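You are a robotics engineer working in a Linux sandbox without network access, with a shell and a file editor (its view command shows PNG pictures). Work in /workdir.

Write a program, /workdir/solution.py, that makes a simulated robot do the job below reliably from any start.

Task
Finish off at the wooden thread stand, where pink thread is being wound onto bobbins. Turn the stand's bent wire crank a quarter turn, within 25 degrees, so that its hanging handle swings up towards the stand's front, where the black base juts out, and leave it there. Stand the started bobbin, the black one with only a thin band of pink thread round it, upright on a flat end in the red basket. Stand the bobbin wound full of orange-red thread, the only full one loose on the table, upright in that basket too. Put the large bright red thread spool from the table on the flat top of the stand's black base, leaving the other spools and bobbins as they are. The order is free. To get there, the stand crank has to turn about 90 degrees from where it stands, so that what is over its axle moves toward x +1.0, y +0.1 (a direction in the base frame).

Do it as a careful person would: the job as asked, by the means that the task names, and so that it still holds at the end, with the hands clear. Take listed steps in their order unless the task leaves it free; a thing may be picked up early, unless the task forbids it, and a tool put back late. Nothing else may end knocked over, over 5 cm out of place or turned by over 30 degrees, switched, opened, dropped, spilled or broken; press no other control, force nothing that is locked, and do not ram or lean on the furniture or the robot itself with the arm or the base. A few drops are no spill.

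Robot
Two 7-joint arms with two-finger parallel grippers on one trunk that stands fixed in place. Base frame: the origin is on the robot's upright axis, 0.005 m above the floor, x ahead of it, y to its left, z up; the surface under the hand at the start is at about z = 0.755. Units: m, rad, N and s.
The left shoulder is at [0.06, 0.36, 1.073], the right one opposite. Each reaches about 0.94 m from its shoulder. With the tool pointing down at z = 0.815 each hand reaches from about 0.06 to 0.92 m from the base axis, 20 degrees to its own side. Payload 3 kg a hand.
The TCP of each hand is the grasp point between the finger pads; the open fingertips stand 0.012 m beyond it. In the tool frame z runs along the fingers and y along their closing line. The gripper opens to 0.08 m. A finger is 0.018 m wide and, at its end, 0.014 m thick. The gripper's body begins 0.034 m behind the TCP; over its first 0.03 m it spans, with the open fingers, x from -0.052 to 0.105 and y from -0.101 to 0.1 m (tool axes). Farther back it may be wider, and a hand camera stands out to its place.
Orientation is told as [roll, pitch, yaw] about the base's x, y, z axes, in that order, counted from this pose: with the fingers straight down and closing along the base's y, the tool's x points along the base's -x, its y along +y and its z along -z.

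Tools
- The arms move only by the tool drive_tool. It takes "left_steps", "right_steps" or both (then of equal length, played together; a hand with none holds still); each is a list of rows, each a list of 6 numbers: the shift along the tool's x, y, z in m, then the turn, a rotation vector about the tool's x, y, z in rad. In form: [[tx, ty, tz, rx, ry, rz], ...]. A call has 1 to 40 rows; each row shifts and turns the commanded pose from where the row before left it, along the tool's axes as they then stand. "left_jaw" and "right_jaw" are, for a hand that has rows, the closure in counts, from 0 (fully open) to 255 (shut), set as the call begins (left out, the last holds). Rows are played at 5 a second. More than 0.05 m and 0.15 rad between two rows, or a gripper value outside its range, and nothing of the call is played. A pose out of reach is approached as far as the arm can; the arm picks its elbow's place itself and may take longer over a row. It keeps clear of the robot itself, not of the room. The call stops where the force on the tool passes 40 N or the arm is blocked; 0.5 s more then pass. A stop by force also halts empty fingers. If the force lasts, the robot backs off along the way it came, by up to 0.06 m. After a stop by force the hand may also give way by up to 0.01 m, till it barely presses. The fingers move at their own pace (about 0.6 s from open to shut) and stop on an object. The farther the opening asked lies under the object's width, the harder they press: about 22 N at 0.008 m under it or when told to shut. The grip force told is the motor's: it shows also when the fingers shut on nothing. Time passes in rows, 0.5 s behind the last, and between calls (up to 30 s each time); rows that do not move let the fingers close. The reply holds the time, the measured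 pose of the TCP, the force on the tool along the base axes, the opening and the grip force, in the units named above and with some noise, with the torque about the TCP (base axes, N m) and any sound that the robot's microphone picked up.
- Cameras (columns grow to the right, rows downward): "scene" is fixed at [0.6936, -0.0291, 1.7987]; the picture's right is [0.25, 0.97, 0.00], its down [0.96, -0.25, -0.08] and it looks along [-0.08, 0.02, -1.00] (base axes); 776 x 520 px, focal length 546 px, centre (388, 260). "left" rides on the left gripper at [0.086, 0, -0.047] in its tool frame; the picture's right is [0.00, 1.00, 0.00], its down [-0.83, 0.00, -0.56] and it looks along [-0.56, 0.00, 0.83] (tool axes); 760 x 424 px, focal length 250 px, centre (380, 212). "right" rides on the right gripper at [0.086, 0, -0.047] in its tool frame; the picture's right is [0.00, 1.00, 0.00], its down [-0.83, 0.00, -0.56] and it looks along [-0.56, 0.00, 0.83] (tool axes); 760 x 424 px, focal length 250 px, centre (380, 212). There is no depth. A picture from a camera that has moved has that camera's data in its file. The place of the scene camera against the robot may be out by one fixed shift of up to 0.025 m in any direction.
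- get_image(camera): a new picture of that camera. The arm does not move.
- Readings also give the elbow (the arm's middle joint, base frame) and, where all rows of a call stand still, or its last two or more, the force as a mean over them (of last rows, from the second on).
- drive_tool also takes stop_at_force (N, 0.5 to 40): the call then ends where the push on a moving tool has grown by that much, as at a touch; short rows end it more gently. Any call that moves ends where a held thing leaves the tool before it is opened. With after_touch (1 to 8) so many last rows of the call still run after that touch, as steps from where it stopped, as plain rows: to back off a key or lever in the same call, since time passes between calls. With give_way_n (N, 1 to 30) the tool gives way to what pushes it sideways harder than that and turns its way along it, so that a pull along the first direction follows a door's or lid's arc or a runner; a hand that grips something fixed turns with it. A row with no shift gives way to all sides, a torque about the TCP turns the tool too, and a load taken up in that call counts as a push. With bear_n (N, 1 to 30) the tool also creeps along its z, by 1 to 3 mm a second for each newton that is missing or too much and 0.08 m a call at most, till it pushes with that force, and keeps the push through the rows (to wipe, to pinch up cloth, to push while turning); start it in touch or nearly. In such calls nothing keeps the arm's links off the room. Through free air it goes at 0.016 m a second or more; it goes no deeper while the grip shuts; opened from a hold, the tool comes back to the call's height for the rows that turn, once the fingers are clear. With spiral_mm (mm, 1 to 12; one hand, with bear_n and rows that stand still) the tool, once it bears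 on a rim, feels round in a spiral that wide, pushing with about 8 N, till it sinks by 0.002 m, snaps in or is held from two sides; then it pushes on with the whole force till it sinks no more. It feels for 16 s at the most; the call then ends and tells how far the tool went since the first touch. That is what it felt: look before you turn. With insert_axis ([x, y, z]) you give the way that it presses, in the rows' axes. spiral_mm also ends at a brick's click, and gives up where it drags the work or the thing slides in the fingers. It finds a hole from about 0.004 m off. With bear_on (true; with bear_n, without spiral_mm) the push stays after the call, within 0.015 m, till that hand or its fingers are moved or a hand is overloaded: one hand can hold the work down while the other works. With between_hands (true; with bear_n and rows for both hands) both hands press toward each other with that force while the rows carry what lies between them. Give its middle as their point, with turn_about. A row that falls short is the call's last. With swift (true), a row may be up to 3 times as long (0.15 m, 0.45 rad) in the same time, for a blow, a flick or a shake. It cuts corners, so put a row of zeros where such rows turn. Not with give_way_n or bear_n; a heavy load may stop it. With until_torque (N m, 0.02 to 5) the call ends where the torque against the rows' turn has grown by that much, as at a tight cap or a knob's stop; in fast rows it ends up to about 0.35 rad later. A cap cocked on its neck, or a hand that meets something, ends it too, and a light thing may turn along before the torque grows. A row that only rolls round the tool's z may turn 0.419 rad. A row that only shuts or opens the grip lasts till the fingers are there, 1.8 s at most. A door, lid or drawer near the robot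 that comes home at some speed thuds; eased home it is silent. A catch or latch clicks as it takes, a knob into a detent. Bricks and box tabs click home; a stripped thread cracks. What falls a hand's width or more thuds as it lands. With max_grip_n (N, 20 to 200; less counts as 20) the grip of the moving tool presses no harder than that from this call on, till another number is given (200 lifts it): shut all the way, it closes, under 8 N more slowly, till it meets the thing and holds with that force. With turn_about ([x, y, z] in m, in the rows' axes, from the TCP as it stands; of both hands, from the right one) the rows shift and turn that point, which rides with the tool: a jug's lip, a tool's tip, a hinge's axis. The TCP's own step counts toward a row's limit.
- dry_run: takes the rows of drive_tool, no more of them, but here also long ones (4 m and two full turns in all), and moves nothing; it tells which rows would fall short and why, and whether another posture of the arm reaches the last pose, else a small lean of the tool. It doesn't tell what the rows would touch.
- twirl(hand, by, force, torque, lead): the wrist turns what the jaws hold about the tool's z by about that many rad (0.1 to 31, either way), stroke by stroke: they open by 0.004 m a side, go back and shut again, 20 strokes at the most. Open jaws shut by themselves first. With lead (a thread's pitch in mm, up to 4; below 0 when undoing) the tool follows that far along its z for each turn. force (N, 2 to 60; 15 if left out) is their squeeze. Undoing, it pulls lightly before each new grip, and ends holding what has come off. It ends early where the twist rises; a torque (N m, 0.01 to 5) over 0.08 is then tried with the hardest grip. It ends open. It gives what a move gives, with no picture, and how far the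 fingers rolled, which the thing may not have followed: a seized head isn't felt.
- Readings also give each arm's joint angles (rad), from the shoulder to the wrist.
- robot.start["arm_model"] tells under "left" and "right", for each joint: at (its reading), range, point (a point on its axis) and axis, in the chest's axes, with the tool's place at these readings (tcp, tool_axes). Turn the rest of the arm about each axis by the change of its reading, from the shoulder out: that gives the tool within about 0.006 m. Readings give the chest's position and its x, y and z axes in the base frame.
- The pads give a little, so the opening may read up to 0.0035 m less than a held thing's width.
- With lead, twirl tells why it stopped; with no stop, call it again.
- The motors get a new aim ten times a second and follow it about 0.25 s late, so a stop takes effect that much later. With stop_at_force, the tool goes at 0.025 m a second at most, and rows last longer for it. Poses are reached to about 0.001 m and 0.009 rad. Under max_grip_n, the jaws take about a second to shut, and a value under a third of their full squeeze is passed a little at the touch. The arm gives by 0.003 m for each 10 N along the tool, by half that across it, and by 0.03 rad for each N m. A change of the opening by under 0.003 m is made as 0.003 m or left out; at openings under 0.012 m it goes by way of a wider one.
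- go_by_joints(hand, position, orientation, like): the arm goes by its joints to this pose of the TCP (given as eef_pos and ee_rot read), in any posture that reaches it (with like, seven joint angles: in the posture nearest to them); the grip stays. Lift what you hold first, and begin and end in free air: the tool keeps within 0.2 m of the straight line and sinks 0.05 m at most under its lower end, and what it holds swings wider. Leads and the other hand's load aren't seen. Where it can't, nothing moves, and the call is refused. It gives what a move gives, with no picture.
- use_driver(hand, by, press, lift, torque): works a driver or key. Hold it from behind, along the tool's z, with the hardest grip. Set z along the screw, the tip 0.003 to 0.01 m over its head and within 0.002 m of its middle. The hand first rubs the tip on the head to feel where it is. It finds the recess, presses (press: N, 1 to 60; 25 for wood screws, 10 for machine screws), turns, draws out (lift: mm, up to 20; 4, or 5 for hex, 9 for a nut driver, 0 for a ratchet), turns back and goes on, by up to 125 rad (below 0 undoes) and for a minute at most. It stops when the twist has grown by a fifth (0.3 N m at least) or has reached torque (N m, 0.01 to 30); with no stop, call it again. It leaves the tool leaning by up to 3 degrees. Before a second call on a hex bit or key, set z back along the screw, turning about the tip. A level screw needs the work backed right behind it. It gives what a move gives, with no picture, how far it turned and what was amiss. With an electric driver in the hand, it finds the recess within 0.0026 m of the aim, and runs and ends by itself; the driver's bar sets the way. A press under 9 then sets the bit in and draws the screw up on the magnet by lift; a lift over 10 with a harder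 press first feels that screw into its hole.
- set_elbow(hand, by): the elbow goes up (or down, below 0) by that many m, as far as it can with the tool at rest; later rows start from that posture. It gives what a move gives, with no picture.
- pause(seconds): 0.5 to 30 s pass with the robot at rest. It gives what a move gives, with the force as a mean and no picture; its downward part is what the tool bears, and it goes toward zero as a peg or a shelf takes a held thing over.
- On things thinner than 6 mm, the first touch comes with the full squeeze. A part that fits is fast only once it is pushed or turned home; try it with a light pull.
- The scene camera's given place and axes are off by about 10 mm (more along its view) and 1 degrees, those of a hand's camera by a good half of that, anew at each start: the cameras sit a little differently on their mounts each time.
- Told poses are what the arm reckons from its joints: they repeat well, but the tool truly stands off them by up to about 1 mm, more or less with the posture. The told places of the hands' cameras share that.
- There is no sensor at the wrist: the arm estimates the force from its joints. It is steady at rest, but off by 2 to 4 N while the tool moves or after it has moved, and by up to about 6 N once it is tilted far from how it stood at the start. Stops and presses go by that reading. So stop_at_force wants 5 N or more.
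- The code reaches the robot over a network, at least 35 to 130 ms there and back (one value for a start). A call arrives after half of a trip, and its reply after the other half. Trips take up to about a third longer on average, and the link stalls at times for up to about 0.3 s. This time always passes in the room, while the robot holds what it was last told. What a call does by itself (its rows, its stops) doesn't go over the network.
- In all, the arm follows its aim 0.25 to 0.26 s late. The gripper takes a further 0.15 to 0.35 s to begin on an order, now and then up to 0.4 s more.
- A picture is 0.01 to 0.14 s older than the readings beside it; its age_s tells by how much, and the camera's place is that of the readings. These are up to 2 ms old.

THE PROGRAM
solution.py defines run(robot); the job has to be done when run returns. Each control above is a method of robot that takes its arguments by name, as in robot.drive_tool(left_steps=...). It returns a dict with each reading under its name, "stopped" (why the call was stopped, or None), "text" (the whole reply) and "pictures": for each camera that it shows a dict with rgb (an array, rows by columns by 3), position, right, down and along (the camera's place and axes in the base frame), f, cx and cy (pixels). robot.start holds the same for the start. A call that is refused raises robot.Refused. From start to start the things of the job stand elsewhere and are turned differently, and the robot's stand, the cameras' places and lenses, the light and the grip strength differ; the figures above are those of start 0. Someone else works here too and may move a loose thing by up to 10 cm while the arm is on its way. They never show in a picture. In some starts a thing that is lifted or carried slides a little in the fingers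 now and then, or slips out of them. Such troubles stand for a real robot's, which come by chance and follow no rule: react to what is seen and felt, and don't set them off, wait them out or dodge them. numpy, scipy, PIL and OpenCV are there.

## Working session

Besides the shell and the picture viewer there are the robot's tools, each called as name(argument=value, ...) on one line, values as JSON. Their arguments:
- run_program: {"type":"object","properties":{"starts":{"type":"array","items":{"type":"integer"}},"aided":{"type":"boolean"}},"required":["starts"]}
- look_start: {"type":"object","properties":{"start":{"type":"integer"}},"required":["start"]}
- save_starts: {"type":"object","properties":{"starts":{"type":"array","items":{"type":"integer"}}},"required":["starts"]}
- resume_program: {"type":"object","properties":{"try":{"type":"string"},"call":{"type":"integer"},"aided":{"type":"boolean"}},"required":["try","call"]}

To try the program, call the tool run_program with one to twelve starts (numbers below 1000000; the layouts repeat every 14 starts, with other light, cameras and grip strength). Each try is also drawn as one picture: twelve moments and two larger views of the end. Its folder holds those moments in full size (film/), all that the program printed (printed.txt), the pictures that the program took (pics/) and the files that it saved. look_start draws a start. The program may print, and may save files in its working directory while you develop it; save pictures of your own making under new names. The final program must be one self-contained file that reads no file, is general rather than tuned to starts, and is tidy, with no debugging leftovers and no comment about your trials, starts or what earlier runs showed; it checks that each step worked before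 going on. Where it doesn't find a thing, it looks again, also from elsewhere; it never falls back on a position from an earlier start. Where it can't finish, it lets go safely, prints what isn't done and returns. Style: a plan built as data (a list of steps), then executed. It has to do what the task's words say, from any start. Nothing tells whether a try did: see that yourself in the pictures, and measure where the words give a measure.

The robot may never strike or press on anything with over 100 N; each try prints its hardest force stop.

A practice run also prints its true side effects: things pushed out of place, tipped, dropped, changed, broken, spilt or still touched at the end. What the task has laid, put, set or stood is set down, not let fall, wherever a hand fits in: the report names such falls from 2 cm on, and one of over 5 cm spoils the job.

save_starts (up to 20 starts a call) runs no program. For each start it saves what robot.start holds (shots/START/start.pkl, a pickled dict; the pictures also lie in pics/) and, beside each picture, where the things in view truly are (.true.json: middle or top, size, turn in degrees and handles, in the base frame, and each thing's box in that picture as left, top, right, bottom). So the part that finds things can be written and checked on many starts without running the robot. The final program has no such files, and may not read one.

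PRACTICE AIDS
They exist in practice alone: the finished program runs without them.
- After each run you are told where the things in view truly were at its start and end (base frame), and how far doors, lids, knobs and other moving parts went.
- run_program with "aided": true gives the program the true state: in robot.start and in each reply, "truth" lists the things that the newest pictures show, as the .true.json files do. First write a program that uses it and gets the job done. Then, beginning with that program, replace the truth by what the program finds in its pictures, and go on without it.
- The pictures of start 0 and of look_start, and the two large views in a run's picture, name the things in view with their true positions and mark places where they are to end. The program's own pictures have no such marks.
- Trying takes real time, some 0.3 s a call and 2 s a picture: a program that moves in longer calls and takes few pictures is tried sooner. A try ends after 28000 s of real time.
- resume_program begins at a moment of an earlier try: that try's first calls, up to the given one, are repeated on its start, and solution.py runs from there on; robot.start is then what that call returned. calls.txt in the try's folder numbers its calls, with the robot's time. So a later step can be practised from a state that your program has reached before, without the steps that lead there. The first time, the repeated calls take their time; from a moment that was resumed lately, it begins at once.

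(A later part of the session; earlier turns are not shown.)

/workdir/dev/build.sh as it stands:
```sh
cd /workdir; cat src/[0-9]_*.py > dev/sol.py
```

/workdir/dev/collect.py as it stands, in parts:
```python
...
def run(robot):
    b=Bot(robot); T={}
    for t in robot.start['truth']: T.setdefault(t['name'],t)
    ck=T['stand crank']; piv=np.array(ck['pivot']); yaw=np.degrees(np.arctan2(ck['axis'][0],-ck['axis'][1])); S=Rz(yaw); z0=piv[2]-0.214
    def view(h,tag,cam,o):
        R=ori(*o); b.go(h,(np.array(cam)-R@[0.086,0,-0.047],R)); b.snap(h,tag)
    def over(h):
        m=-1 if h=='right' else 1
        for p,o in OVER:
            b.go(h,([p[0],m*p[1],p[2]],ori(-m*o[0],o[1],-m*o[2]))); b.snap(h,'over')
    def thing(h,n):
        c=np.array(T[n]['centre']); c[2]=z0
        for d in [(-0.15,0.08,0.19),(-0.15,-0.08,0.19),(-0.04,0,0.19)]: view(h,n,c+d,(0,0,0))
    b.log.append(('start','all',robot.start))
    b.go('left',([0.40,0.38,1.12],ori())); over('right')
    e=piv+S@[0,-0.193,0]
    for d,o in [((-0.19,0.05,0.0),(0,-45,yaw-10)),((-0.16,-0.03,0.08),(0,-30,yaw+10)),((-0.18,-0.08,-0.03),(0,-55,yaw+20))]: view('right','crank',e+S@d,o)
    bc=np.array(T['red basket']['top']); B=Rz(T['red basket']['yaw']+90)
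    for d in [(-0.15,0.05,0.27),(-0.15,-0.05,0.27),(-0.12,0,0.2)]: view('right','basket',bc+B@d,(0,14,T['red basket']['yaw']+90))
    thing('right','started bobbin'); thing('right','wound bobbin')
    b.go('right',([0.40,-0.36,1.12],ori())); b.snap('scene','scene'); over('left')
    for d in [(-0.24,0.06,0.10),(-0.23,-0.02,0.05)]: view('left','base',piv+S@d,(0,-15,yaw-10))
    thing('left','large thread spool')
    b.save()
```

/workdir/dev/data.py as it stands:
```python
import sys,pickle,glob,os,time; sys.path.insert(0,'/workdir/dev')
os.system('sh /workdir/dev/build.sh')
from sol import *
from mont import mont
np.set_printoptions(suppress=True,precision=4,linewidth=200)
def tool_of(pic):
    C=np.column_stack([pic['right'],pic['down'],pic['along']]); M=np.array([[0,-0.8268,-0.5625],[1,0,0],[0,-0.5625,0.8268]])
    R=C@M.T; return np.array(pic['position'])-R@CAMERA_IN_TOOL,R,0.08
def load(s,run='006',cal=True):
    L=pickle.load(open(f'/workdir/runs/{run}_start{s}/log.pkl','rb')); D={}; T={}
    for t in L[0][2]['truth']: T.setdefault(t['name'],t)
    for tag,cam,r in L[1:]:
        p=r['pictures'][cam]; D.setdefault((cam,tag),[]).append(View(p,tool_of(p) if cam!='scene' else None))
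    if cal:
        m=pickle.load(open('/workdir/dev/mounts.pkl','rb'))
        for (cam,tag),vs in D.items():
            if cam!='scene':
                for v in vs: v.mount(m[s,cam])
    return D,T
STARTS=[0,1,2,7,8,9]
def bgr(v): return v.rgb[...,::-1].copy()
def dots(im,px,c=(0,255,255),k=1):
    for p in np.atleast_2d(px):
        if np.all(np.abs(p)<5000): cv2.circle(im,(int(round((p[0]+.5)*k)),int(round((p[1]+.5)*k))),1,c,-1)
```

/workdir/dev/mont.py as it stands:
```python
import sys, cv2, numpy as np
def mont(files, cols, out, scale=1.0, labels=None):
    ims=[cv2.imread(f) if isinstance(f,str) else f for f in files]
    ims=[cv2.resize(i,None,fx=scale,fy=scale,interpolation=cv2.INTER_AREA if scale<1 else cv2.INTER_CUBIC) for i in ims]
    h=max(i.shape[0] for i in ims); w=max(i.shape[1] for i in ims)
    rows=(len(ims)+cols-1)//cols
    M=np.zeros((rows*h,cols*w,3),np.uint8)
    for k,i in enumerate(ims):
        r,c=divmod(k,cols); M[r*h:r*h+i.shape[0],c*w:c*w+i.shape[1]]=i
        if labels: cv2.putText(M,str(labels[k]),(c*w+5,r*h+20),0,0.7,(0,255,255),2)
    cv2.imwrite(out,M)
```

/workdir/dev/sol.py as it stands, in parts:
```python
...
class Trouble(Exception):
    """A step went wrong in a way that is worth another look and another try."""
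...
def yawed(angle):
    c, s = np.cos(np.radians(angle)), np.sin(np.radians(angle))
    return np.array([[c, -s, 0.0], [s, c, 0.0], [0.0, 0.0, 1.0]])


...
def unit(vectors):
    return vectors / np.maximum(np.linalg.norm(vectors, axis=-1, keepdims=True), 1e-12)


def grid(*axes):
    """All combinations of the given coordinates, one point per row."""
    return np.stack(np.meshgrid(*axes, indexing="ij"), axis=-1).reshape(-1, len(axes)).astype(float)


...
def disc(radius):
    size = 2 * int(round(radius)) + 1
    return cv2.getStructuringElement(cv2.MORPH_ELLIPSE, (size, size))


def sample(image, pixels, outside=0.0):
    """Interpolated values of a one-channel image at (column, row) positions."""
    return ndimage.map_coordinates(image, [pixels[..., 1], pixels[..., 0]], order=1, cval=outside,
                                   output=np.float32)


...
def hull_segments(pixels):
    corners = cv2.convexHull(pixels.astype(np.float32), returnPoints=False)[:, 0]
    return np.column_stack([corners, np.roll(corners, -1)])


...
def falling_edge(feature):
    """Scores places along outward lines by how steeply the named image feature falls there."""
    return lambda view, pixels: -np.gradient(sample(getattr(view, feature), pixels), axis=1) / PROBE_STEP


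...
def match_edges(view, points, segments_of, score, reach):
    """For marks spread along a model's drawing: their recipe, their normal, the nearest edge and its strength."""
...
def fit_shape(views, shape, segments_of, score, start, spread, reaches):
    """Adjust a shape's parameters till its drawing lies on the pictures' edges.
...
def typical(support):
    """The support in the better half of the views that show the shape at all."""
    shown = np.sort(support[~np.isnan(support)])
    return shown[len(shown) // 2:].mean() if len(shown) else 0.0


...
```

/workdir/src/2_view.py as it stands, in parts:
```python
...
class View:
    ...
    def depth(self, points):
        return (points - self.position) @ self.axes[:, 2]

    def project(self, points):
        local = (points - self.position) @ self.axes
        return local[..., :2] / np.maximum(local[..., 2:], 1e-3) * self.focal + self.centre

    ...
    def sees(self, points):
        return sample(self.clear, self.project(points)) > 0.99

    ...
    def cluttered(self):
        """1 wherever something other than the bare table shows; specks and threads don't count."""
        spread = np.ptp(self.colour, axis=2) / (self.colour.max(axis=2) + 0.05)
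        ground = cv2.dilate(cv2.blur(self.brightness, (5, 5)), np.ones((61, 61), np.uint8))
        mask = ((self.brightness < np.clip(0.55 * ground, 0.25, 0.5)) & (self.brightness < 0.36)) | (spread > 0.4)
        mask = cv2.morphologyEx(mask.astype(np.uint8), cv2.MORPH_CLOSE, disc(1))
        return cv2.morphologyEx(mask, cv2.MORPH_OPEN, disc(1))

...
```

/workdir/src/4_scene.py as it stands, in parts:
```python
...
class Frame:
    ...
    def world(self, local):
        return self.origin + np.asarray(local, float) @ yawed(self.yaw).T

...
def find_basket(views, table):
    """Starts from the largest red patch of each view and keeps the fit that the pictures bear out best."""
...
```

View /workdir/dev/m1.png

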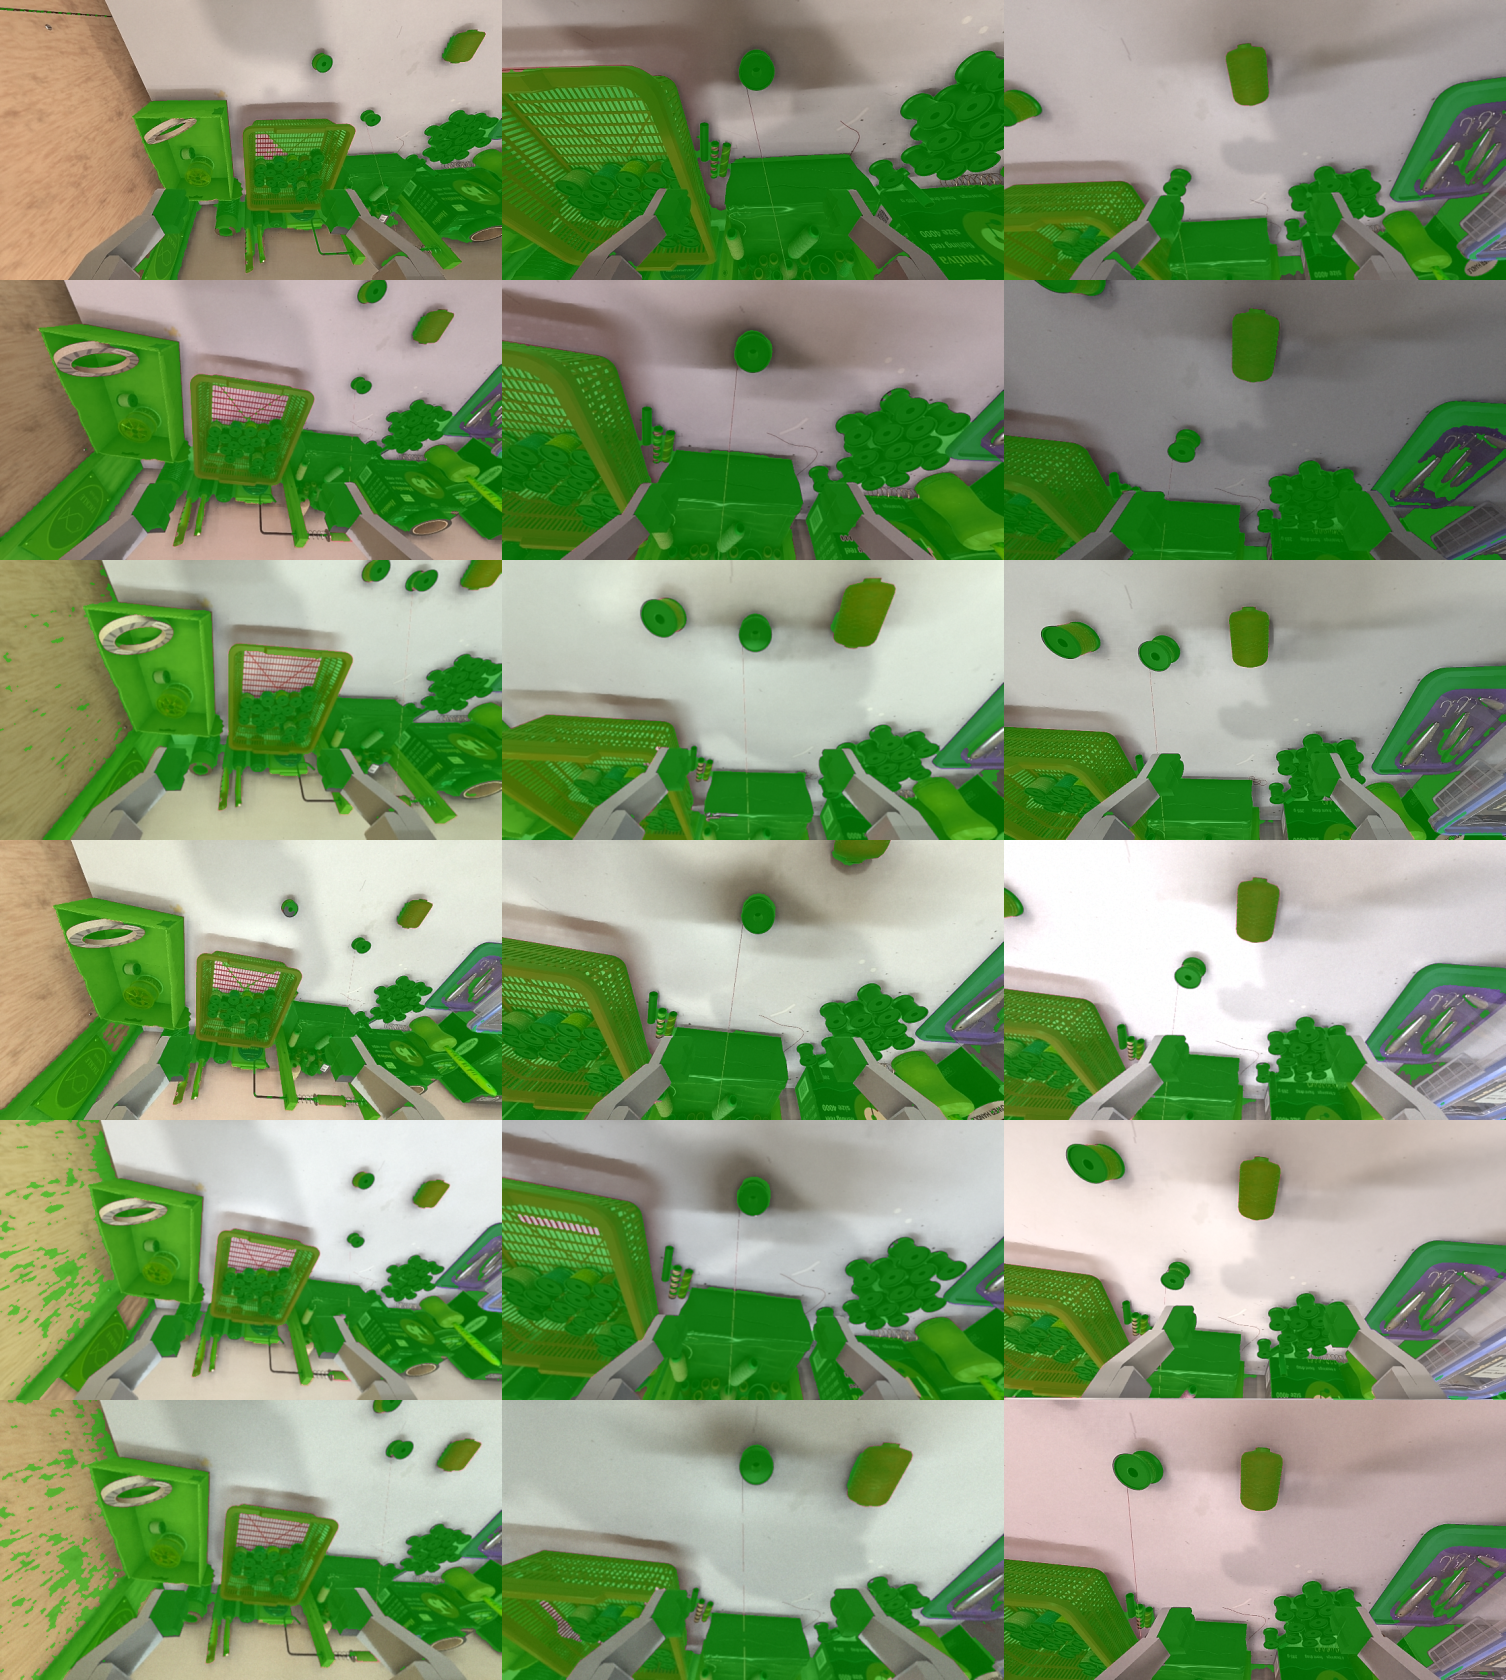

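```bash
cd /workdir && python - <<'EOF'
p='src/2_view.py'; s=open(p).read()
s=s.replace("mask = ((self.brightness < np.clip(0.55 * ground, 0.25, 0.5)) & (self.brightness < 0.36)) | (spread > 0.4)","mask = (self.brightness < np.clip(0.42 * ground, 0.25, 0.42)) | (spread > 0.42)")
open(p,'w').write(s)
EOF
cat > src/5_things.py <<'EOF'
# ---------------------------------------------------------------- the loose things

@dataclass(frozen=True)
class Form:
    """A body of revolution, as (place along the axis, radius) for one half of it."""
    profile: tuple
    feature: str
    waisted: bool


BOBBIN = Form(((0.015, 0.017), (0.0125, 0.017)), "darkness", True)
SPOOL = Form(((0.029, 0.005), (0.0255, 0.0155), (0.021, 0.0196)), "red_excess", False)
RING = np.exp(2j * np.pi * np.arange(32) / 32)


@dataclass
class Thing:
    """A bobbin or spool. The heading is the direction of its axis if it lies, None if it stands."""
    form: Form
    centre: np.ndarray
    heading: float | None
    scale: float = 0.98
    support: float = 0.0

    @property
    def radius(self):
        return self.scale * max(radius for _, radius in self.form.profile)

    @property
    def length(self):
        return self.scale * 2 * self.form.profile[0][0]

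    @property
    def height(self):
        return self.length if self.heading is None else 2 * self.radius

    @property
    def axes(self):
        """Two directions across it and the one along it."""
        return np.eye(3) if self.heading is None else yawed(self.heading)[:, [1, 2, 0]]

    def ring(self, along, radius):
        local = np.column_stack([RING.real * radius, RING.imag * radius, np.full(len(RING), along)])
        return self.centre + self.scale * local @ self.axes.T

    def outline(self):
        return np.vstack([self.ring(end * along, radius) for end in (1, -1) for along, radius in self.form.profile])

    def segments(self, pixels):
        segments = hull_segments(pixels)
        ends = segments // (len(pixels) // 2)
        return segments[ends[:, 0] == ends[:, 1]] if self.form.waisted else segments

    def refitted(self, views, ground, reaches=(0.008, 0.004, 0.002), rise=0.001):
        """The best fit near this one of a thing that rests at about the height ground."""
        def placed(values):
            thing = Thing(self.form, values[:3].copy(), None if self.heading is None else values[3], values[4])
            thing.centre[2] += thing.height / 2
            return thing

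        values, support = fit_shape(views, lambda values: placed(values).outline(), self.segments,
                                    falling_edge(self.form.feature),
                                    [*self.centre[:2], ground, self.heading or 0.0, self.scale],
                                    [0.01, 0.01, rise / 3, 30, 0.01], reaches)
        return replace(placed(values), support=typical(support))

    def band(self, views):
        """The redness of a bobbin's waist where the flanges don't hide it, None if no view shows it."""
        waist, seen = np.vstack([self.ring(along, 0.0095) for along in (-0.003, 0, 0.003)]), []
        for view in views:
            local, to_eye = (waist - self.centre) @ self.axes, unit(view.position - waist) @ self.axes
            climb = (self.length / 2 - local[:, 2] * np.sign(to_eye[:, 2])) / np.maximum(np.abs(to_eye[:, 2]), 1e-3)
            past_flange = np.linalg.norm(local[:, :2] + climb[:, None] * to_eye[:, :2], axis=1) > self.radius + 0.002
            facing = (unit(local[:, :2]) * unit(to_eye[:, :2])).sum(axis=1) > 0.6
            shown = waist[past_flange & facing & view.sees(waist)]
            if len(shown) >= 5 and sample(view.bulk, view.project(self.centre[None]))[0] * view.depth(self.centre) / view.focal < 0.03:
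                seen.append(np.median(sample(view.redness, view.project(shown))))
        return np.median(seen) if seen else None


def lumps(views, table, low, high):
    """Places between two corners on the table where the views agree on something of a bobbin's bulk."""
    xs, ys = np.arange(low[0], high[0], 0.003), np.arange(low[1], high[1], 0.003)
    points = grid(xs, ys, [table + 0.016])
    bulks = np.sort([np.where(view.sees(points), sample(view.bulk, view.project(points)) * view.depth(points) / view.focal,
                              np.inf) for view in views], axis=0)
    bulk = np.where(np.isfinite(bulks[:4]).sum(axis=0) == 4, bulks[min(1, len(views) - 1)], bulks[0])
    bulk = ndimage.gaussian_filter(np.where(np.isfinite(bulk), bulk, 0).reshape(len(xs), len(ys)), 1.0)
    peaks = (bulk == ndimage.maximum_filter(bulk, 9)) & (bulk > 0.008) & (bulk < 0.027)
    return points[peaks.ravel()]


def recognise(views, place, table):
    """The bobbin or spool, standing or lying, that explains a lump best."""
    views = sorted((view for view in views if view.sees(place[None])[0]),
                   key=lambda view: np.linalg.norm(view.position - place))[:4]
    around = place + grid([-0.005, 0, 0.005], [-0.005, 0, 0.005], [table + 0.026 - place[2]])
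    red = np.mean([sample(view.redness, view.project(around)) > 0.4 for view in views])
    fits = []
    for form in [SPOOL] * (red > 0.5) + [BOBBIN]:
        for heading in (None, 0, 45, 90, 135):
            fits.append(Thing(form, place, heading).refitted(views, table))
            if fits[-1].support > 0.85:
                return fits[-1]
    return max(fits, key=lambda thing: thing.support)


EOF
cd dev && python -c "
from data import *
for s in STARTS:
    D,T=load(s); z=T['wound bobbin']['foot_top_z'][0]
    V=D['right','over']
    t=time.time(); L=lumps(V,z,(0.2,-0.6),(1.0,0.6)); print(s,len(L),time.time()-t)
    for p in L:
        t=time.time(); th=recognise(V,p,z)
        n=min(T,key=lambda n:np.linalg.norm(np.array(T[n].get('centre',[9,9,9]))-th.centre)); e=(th.centre-T[n]['centre'])*1000
        if th.support>0.5 or np.abs(e).max()<15: print('   ',p,'B' if th.form is BOBBIN else 'S',th.heading,round(th.scale,3),round(float(th.support),2),th.band(V),(n,e.round(1),T[n].get('yaw')) if np.abs(e).max()<15 else '',round(time.time()-t,2))
"
```

```text
0 13 0.6177589893341064Traceback (most recent call last):
  File "<string>", line 8, in <module>
    t=time.time(); th=recognise(V,p,z)
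                      ~~~~~~~~~^^^^^^^
  File "/workdir/dev/sol.py", line 462, in recognise
    for form in [SPOOL] * (red > 0.5) + [BOBBIN]:
                ~~~~~~~~^~~~~~~~~~~~~
TypeError: can't multiply sequence by non-int of type 'numpy.bool'
```

```bash
cd /workdir && sed -i 's/for form in \[SPOOL\] \* (red > 0.5) + \[BOBBIN\]:/for form in (SPOOL, BOBBIN) if red > 0.5 else (BOBBIN,):/' src/5_things.py && cd dev && cat > t_things.py <<'EOF'
from data import *
for s in STARTS:
    D,T=load(s); z=T['wound bobbin']['foot_top_z'][0]
    V=D['right','over']
    t=time.time(); L=lumps(V,z,(0.2,-0.6),(1.0,0.6)); print(s,len(L),round(time.time()-t,1))
    for p in L:
        t=time.time(); th=recognise(V,p,z)
        n=min(T,key=lambda n:np.linalg.norm(np.array(T[n].get('centre',[9,9,9]))-th.centre)); e=(th.centre-T[n]['centre'])*1000
        b=th.band(V)
        if th.support>0.55 or np.abs(e).max()<15: print('   ',p[:2].round(2),'B' if th.form is BOBBIN else 'S',th.heading and round(th.heading),round(th.scale,3),round(float(th.support),2),b and round(float(b),2),(n[:7],e.round(1),T[n].get('yaw')) if np.abs(e).max()<15 else '',round(time.time()-t,2))
EOF
python t_things.py
```

```text
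0 13 0.6
    [0.5  0.17] S 6 0.974 1.0 0.66 ('large t', array([0.9, 0.9, 0.1]), -84.0) 0.08
    [ 0.53 -0.1 ] B None 0.972 1.0 0.52 ('wound b', array([ 0.5,  0.7, -0.4]), 166.0) 0.02
    [0.53 0.4 ] B 35 0.98 0.64 -0.38  0.15
    [ 0.63 -0.48] B 9 0.976 0.66 -0.07  0.21
    [ 0.64 -0.43] B -6 0.981 0.67 -0.08  0.21
    [0.66 0.05] B None 0.972 1.0 0.14 ('started', array([ 0.7,  0.7, -0.3]), -121.0) 0.03
    [0.67 0.41] B None 0.98 0.73 -0.15  0.17
    [ 0.69 -0.49] B 13 0.981 0.78 -0.06  0.22
    [ 0.71 -0.25] B 92 0.977 0.69 0.55  0.5
    [ 0.77 -0.25] B 32 0.98 0.64 0.62  0.49
1 16 0.5
    [ 0.44 -0.04] B None 0.959 1.0 0.53 ('wound b', array([ 0. , -1.2, -0.7]), 36.0) 0.03
    [0.5 0.1] S -5 0.967 1.0 0.65 ('large t', array([-0.4, -1. , -0. ]), -95.0) 0.07
    [ 0.51 -0.54] B 163 0.979 0.73 -0.09  0.17
    [ 0.52 -0.52] B 166 0.979 0.8 -0.08  0.17
    [ 0.55 -0.58] B -6 0.983 0.82 -0.08  0.21
    [0.58 0.33] B 45 0.98 0.66 -0.41  0.15
    [0.62 0.01] B None 0.955 1.0 0.15 ('started', array([ 0.1, -1.4, -0.7]), -11.0) 0.02
    [ 0.62 -0.36] B 85 0.981 0.61 0.23  0.21
    [ 0.68 -0.36] B 87 0.982 0.66 0.51  0.51
    [ 0.72 -0.15] B 72 0.979 0.74 0.52  0.49
    [0.82 0.12] B None 0.956 0.91 -0.03  0.04
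2 21 0.5
    [0.44 0.17] S -6 0.97 1.0 0.6 ('large t', array([-0.7,  4.7,  0. ]), -90.0) 0.1
    [ 0.44 -0.03] B 43 0.976 0.87 -0.05 ('wound b', array([-1.9, -0. ,  2.6]), -57.0) 0.1
    [0.46 0.06] B 1 0.98 0.94 -0.05 ('started', array([0. , 0.4, 2.6]), -36.0) 0.06
    [ 0.52 -0.56] B -5 0.983 0.6 -0.11  0.22
    [ 0.55 -0.52] B -11 0.982 0.56 -0.09  0.21
    [ 0.66 -0.07] S -3 0.979 0.68 0.51  0.49
    [ 0.71 -0.06] B 81 0.981 0.66 0.43  0.48
    [ 0.72 -0.17] B None 0.973 0.72 0.0  0.28
    [0.77 0.21] B 14 0.984 0.56 -0.07  0.23
    [ 1.   -0.08] B 93 0.98 0.64 -0.01  0.2
7 18 0.5
    [ 0.53 -0.17] B None 0.949 0.95 0.49 ('wound b', array([ 1.6, -1.2,  0. ]), 17.0) 0.04
    [0.54 0.09] S -5 0.972 1.0 0.71 ('large t', array([0.8, 0.3, 0.2]), -96.0) 0.1
    [ 0.55 -0.52] B -8 0.976 0.64 -0.07  0.21
    [ 0.58 -0.6 ] B -6 0.984 0.7 -0.08  0.21
    [0.62 0.01] B -4 0.97 0.73 -0.08 ('started', array([1.1, 2.2, 2.5]), 115.0) 0.21
    [0.63 0.31] B None 0.981 0.67 -0.47  0.21
    [0.63 0.35] B 156 0.98 0.64 -0.44  0.16
    [0.63 0.4 ] B 62 0.98 0.78 -0.29  0.16
    [ 0.67 -0.37] B 83 0.992 0.7 0.49  0.48
    [ 0.69 -0.37] B 81 0.99 0.91 0.47  0.45
    [ 0.71 -0.37] B 83 0.988 0.76 0.49  0.48
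    [ 0.73 -0.37] B 84 0.985 0.82 0.53  0.53
    [ 0.79 -0.13] B 82 0.979 0.59 0.39  0.21
    [0.79 0.29] B None 0.981 0.72 -0.52  0.21
    [0.87 0.11] B 119 0.977 0.71 -0.06  0.23
    [ 0.97 -0.6 ] B 36 0.98 0.55 -0.03  0.29
8 15 0.5
    [ 0.52 -0.01] B 73 0.976 0.74 -0.04 ('wound b', array([-5.2,  0.6,  2.6]), 112.0) 0.19
    [0.54 0.14] S -7 0.961 1.0 0.7 ('large t', array([-0. ,  1.5,  0. ]), -96.0) 0.09
    [ 0.58 -0.53] B -4 0.981 0.66 -0.09  0.2
    [0.63 0.37] B 58 0.98 0.71 -0.32  0.17
    [0.63 0.41] B 154 0.98 0.73 -0.35  0.15
    [0.63 0.43] B 152 0.981 0.75 -0.35  0.15
    [0.66 0.03] B -15 0.969 0.85 -0.05 ('started', array([0.6, 4.4, 2.4]), -50.0) 0.07
    [0.8  0.34] B 26 0.98 0.64 -0.4  0.19
    [0.85 0.26] B 45 0.976 0.65 -0.06  0.2
    [0.87 0.48] B None 0.981 0.57 0.02  0.16
    [ 0.91 -0.58] B 57 0.979 0.61 -0.0  0.19
9 12 0.6
    [ 0.44 -0.02] B 98 0.974 1.0 -0.03 ('wound b', array([-1.4, -2.5,  2.5]), -64.0) 0.14
    [0.52 0.04] B 5 0.977 0.95 -0.04 ('started', array([ 1.2, -1.9,  2.6]), -176.0) 0.06
    [0.53 0.16] S -4 0.959 1.0 0.73 ('large t', array([ 0.8,  0.1, -0.1]), -94.0) 0.08
    [ 0.55 -0.47] B 149 0.981 0.59 -0.14  0.21
    [ 0.58 -0.52] B -3 0.981 0.67 -0.12  0.2
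    [0.6  0.39] B 46 0.981 0.7 -0.41  0.14
    [0.6  0.42] B 158 0.98 0.65 -0.41  0.16
    [0.85 0.18] B 40 0.981 0.77 -0.07  0.2
```

```bash
cd /workdir/dev && cat > t2.py <<'EOF'
from data import *
def show(v,th,size=0.04,extra=None):
    p=v.project(th.centre); k=size*v.focal/v.depth(th.centre); z=100/k
    M=np.array([[z,0,100-p[0]*z],[0,z,100-p[1]*z]]); im=cv2.warpAffine(bgr(v),M,(200,200),flags=cv2.INTER_CUBIC)
    pts=th.outline(); rec,n,f,st=match_edges(v,pts,th.segments,falling_edge(th.form.feature),0.002)
    dots(im,(v.project(rec@pts)-p)*z+99.5,(0,255,255)); dots(im,(f-p)*z+99.5,(255,0,0))
    return im
if __name__=='__main__':
  ims=[]
  for s in [2,7,8,9]:
    D,T=load(s); z=T['wound bobbin']['foot_top_z'][0]; V=D['right','over']
    L=lumps(V,z,(0.2,-0.6),(1.0,0.6))
    for n in ['started bobbin','wound bobbin']:
        c=np.array(T[n]['centre']); p=min(L,key=lambda p:np.linalg.norm(p-c))
        vs=sorted((view for view in V if view.sees(p[None])[0]),key=lambda view: np.linalg.norm(view.position - p))[:4]
        th=Thing(BOBBIN,p,None).refitted(vs,z); t2=Thing(BOBBIN,c,None).refitted(vs,z)
        print(s,n,(p-c)*1000,len(vs),(th.centre-c)*1000,th.support,(t2.centre-c)*1000,t2.support)
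        ims+=[show(v,th) for v in vs]+[np.zeros((200,200,3),np.uint8)]*(4-len(vs))
  mont(ims,8,'m1.png')
EOF
python t2.py
```

```text
2 started bobbin [0. 5. 2.] 2 [0.5662 1.9665 0.4409] 0.8181818 [0.6716 1.8453 0.4306] 0.84375
2 wound bobbin [-1.  1.  2.] 2 [-0.384   1.2542  0.4081] 0.83870965 [-0.6755  1.3501  0.5103] 0.7241379
7 started bobbin [2. 0. 2.] 4 [-0.3875 -0.7688  0.4742] 0.678442 [-0.3334 -0.9809  0.4669] 0.6666666
7 wound bobbin [-4. -1.  2.] 4 [ 1.5878 -1.1557  0.0225] 0.953125 [ 1.5622 -0.9565 -0.0071] 0.984375
8 started bobbin [2. 3. 2.] 4 [-1.2751 -1.6719  0.429 ] 0.4564394 [-1.5462 -1.6273  0.4497] 0.53571427
8 wound bobbin [-1.  3.  2.] 3 [-0.8195  1.6539  0.6531] 0.609936 [-1.0103  1.4603  0.6221] 0.6362876
9 started bobbin [2. 1. 2.] 2 [ 2.1275 -2.4915  0.5612] 0.64285713 [ 1.8982 -2.7023  0.5547] 0.6
9 wound bobbin [ 1. -2.  2.] 2 [ 0.8625 -2.3296  0.582 ] 0.6666667 [ 0.9409 -2.3572  0.5548] 0.6315789
```

View /workdir/dev/m1.png

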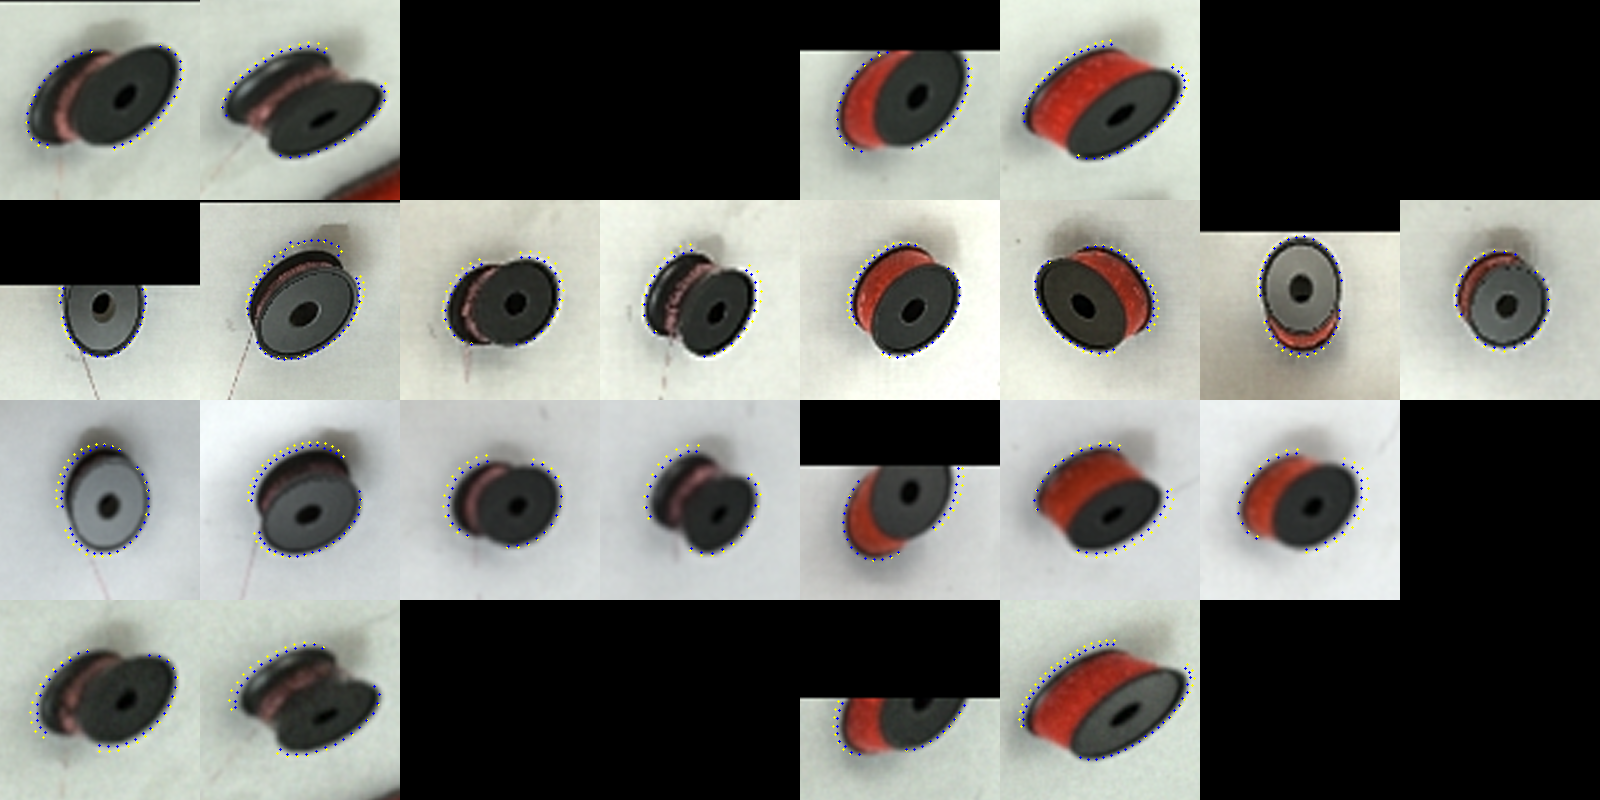

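```bash
cd /workdir && sed -i 's/scale: float = 0.98/scale: float = 0.95/; s/\[0.01, 0.01, rise \/ 3, 30, 0.01\]/[0.02, 0.02, rise, 45, 0.04]/' src/5_things.py && cd dev && sed -i 's/th.support>0.55 or/th.support>0.8 or/' t_things.py && python t_things.py
```

```text
0 13 0.6
    [0.5  0.17] S 7 0.968 1.0 0.66 ('large t', array([0.9, 0.5, 0.5]), -84.0) 0.08
    [ 0.53 -0.1 ] B None 0.967 1.0 0.52 ('wound b', array([ 0.5,  0.6, -0.3]), 166.0) 0.02
    [0.66 0.05] B None 0.969 1.0 0.13 ('started', array([ 0.6,  0.5, -0. ]), -121.0) 0.03
1 16 0.5
    [ 0.44 -0.04] B None 0.946 1.0 0.53 ('wound b', array([-0. , -1.4, -0.4]), 36.0) 0.03
    [0.5 0.1] S -4 0.957 1.0 0.65 ('large t', array([-0.4, -1.2,  0.2]), -95.0) 0.08
    [ 0.55 -0.58] B -7 0.972 0.8 -0.08  0.21
    [0.62 0.01] B None 0.946 1.0 0.14 ('started', array([ 0.1, -1.5, -0.5]), -11.0) 0.03
    [0.82 0.12] B None 0.933 0.99 -0.03  0.03
2 21 0.5
    [0.44 0.17] S -6 0.954 1.0 0.6 ('large t', array([-0.4,  4.3,  0.3]), -90.0) 0.08
    [ 0.44 -0.03] B None 0.926 1.0 0.54 ('wound b', array([0.6, 1.8, 0.4]), -57.0) 0.03
    [0.46 0.06] B None 0.925 1.0 0.16 ('started', array([0. , 1.4, 0.6]), -36.0) 0.03
7 18 0.6
    [ 0.53 -0.17] B None 0.902 1.0 0.45 ('wound b', array([ 1.1, -0.8,  1. ]), 17.0) 0.04
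    [0.54 0.09] S -5 0.967 1.0 0.71 ('large t', array([ 0.9, -0.2,  0.8]), -96.0) 0.17
    [0.62 0.01] B None 0.902 1.0 0.11 ('started', array([ 1.2, -0.7,  0.6]), 115.0) 0.02
    [0.63 0.4 ] B -8 0.943 0.82 -0.41  0.16
    [ 0.69 -0.37] B 81 1.013 0.9 0.46  0.43
    [0.87 0.11] B None 0.891 1.0 -0.05  0.03
8 15 0.5
    [ 0.52 -0.01] B None 0.898 1.0 0.48 ('wound b', array([ 0. ,  0.5, -0.2]), 112.0) 0.03
    [0.54 0.14] S -6 0.948 1.0 0.7 ('large t', array([-0. ,  0.6,  1.1]), -96.0) 0.08
    [0.66 0.03] B None 0.889 1.0 0.24 ('started', array([-0.1,  0.2, -0.3]), -50.0) 0.02
9 12 0.6
    [ 0.44 -0.02] B None 0.913 1.0 0.56 ('wound b', array([ 1.4, -0.5,  0.5]), -64.0) 0.03
    [0.52 0.04] B None 0.902 1.0 0.16 ('started', array([ 1. , -0.9,  0.1]), -176.0) 0.03
    [0.53 0.16] S -4 0.944 1.0 0.73 ('large t', array([ 0.9, -0.6,  0.5]), -94.0) 0.11
```

```bash
cd /workdir && sed -i 's/BOBBIN = Form(((0.015, 0.017), (0.0125, 0.017))/BOBBIN = Form(((0.0148, 0.0165), (0.0125, 0.0165))/' src/5_things.py && cat >> src/4_scene.py <<'EOF'
# ---------------------------------------------------------------- the stand

@dataclass
class Stand(Frame):
    """The origin is the middle of the axle. The swing is the crank's angle from hanging, towards the front."""
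    swing: float

    AXLE_HEIGHT = 0.214
    BASE_TOP = -0.136
    ELBOW = np.array([0.0, -0.193, 0.0])
    # Along the wire, as (distance from the axle, place along the axle).
    WIRE = np.array([(0, -0.118), (0, -0.188), (0.005, -0.193), (0.080, -0.193), (0.085, -0.188), (0.085, -0.167),
                     (0.070, -0.156)])

    def on_crank(self, radius, along=ELBOW[1], swing=None):
        angle = np.radians(self.swing if swing is None else swing)
        return self.world(np.stack(np.broadcast_arrays(-radius * np.sin(angle), along, -radius * np.cos(angle)), axis=-1))

    def wire(self):
        return self.on_crank(*self.WIRE.T)

    @classmethod
    def from_elbow(cls, elbow, yaw, swing):
        return cls(elbow - yawed(yaw) @ cls.ELBOW, yaw, swing)

    def refitted(self, views, reaches, firmness=1.0):
        def placed(values):
            return Stand.from_elbow(values[:3], *values[3:])

        values, support = fit_shape(views, lambda values: placed(values).wire(), chain_segments, dark_line,
                                    [*self.world(self.ELBOW), self.yaw, self.swing],
                                    [*np.array([0.01, 0.01, 0.01, 5]) / firmness, 20], reaches)
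        return placed(values), typical(support)


def find_stand(views, basket):
    """Looks behind and beside the basket for the place where all views show the crank's bent wire."""
    def wiriness(points):
        votes = np.array([np.where(view.sees(points), sample(image, view.project(points)), np.nan)
                          for view, image in zip(views, widened)])
        return np.nansum(np.minimum(votes, 0.4), axis=0) / np.maximum(np.isfinite(votes).sum(axis=0), 3)

    widened = [cv2.dilate(view.wiry, disc(2)) for view in views]
    axle = np.linspace(0, 0.07, 8)
    elbows = basket.world(grid(np.arange(-0.1, 0.35, 0.004), np.arange(-0.3, 0.4, 0.004),
                               Stand.AXLE_HEIGHT + np.array([-0.008, -0.004, 0, 0.004, 0.008])))
    elbows = elbows[np.argsort(-wiriness(elbows))[:2500]]
    yaws, swings = np.arange(-21, 22, 3), np.arange(-60, 181, 4)
    stubs = np.array([wiriness(elbows[:, None] + axle[:, None] * yawed(yaw)[:, 1]).mean(axis=1) for yaw in yaws])
    guesses = []
    for k in np.argsort(-stubs.max(axis=0))[:200]:
        stand = Stand.from_elbow(elbows[k], yaws[stubs[:, k].argmax()], 0)
        arms = wiriness(stand.on_crank(np.linspace(0.01, 0.08, 8), swing=swings[:, None])).mean(axis=1)
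        guesses.append((stubs[:, k].max() + arms.max(), replace(stand, swing=swings[arms.argmax()])))
    guesses.sort(key=lambda guess: -guess[0])
    print([(round(float(a),2),g.world(g.ELBOW).round(3),g.yaw,g.swing) for a,g in guesses[:3]])
    stand, support = max((guess.refitted(views, (0.008, 0.004, 0.002)) for _, guess in guesses[:6]),
                         key=lambda fit: fit[1])
    print(support)
    if support < 0.6:
        raise Trouble("the crank is not in sight")
    return stand


EOF
cd dev && cat > t_stand.py <<'EOF'
from data import *
ims=[]
for s in STARTS:
    D,T=load(s); z=T['wound bobbin']['foot_top_z'][0]
    V=D['right','over']; b=find_basket(V,0.755); ck=T['stand crank']; yaw=np.degrees(np.arctan2(ck['axis'][0],-ck['axis'][1]))
    t=time.time(); st=find_stand(V,b); true=Stand(np.array(ck['pivot']),yaw,12.4)
    def rep(st): print(s,'elbow',(st.world(st.ELBOW)-true.world(st.ELBOW))*1000,'origin',(st.origin-true.origin)*1000,'yaw',round(st.yaw-yaw,2),'swing',round(st.swing,1),round(time.time()-t,1))
    rep(st)
    st,su=st.refitted(V+D['right','crank'],(0.004,0.002,0.002)); rep(st)
    for v in [V[4],D['right','crank'][0],D['right','crank'][2]]:
        c=st.world([0,-0.15,-0.04]); p=v.project(c); k=0.08*v.focal/v.depth(c); z=130/k
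        M=np.array([[z,0,130-p[0]*z],[0,z,130-p[1]*z]]); im=cv2.warpAffine(bgr(v),M,(260,260),flags=cv2.INTER_CUBIC)
        pts=st.wire(); rec,n,f,_=match_edges(v,pts,chain_segments,dark_line,0.002)
        dots(im,(v.project(rec@pts)-p)*z+129.5,(0,255,255)); ims.append(im)
mont(ims,6,'m1.png')
EOF
python t_stand.py
```

```text
[(0.8, array([ 0.948, -0.069,  0.969]), np.int64(18), np.int64(12)), (0.8, array([ 0.94 , -0.073,  0.969]), np.int64(6), np.int64(4)), (0.8, array([ 0.944, -0.073,  0.969]), np.int64(12), np.int64(8))]
1.0
0 elbow [1.6041 1.0929 0.1451] origin [-13.1201  -1.121    0.1451] yaw 4.42 swing 14.1 1.0
0 elbow [ 1.9168  0.7554 -0.3749] origin [-6.699  -0.3989 -0.3749] yaw 2.58 swing 14.0 1.1
[(0.8, array([ 0.884, -0.225,  0.976]), np.int64(-6), np.int64(8)), (0.8, array([ 0.889, -0.222,  0.976]), np.int64(0), np.int64(16)), (0.8, array([ 0.88 , -0.225,  0.976]), np.int64(-9), np.int64(8))]
1.0
1 elbow [-1.379  -0.5965 -0.2772] origin [-7.2658 -0.216  -0.2772] yaw 1.75 swing 12.8 1.0
1 elbow [-0.0038 -0.8148 -0.5931] origin [-6.9881 -0.3833 -0.5931] yaw 2.08 swing 13.7 1.1
[(0.79, array([ 0.86 , -0.133,  0.979]), np.int64(3), np.int64(8)), (0.79, array([ 0.864, -0.133,  0.975]), np.int64(-3), np.int64(20)), (0.79, array([ 0.856, -0.133,  0.979]), np.int64(-3), np.int64(8))]
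0.99917805
2 elbow [-0.2157 -0.8845  0.3044] origin [-2.832  -0.9284  0.3044] yaw 0.78 swing 13.9 1.1
2 elbow [ 0.0826 -0.7876  0.1891] origin [-2.8652 -0.8396  0.1891] yaw 0.88 swing 13.6 1.3
[(0.8, array([ 0.923, -0.238,  0.979]), np.int64(3), np.int64(12)), (0.8, array([ 0.914, -0.241,  0.975]), np.int64(-21), np.int64(4)), (0.8, array([ 0.922, -0.242,  0.975]), np.int64(-12), np.int64(8))]
1.0
7 elbow [-0.6509 -0.7287  1.7659] origin [-9.9132 -0.0178  1.7659] yaw 2.76 swing 13.6 0.9
7 elbow [ 0.0402 -1.2101  1.0758] origin [-6.0908 -0.6894  1.0758] yaw 1.83 swing 14.0 1.1
[(0.8, array([ 0.922, -0.195,  0.967]), np.int64(-3), np.int64(8)), (0.8, array([ 0.919, -0.19 ,  0.971]), np.int64(3), np.int64(8)), (0.8, array([ 0.918, -0.194,  0.967]), np.int64(-6), np.int64(4))]
1.0
8 elbow [ 44.6714 155.9764  -9.1289] origin [-21.5943 151.8489  -9.1289] yaw 19.81 swing 104.7 1.0
8 elbow [ 37.3934 155.2461  -7.5961] origin [-31.9065 150.3658  -7.5961] yaw 20.74 swing 104.7 1.2
[(0.8, array([ 0.912, -0.167,  0.98 ]), np.int64(-3), np.int64(8)), (0.8, array([ 0.908, -0.167,  0.98 ]), np.int64(-6), np.int64(4)), (0.79, array([ 0.905, -0.166,  0.98 ]), np.int64(-9), np.int64(0))]
1.0
9 elbow [ 45.2622 162.03    -9.9534] origin [-33.7625 151.8526  -9.9534] yaw 23.83 swing 102.6 1.0
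9 elbow [ 38.6941 160.294   -8.5802] origin [-43.6494 148.9233  -8.5802] yaw 24.87 swing 102.4 1.2
```

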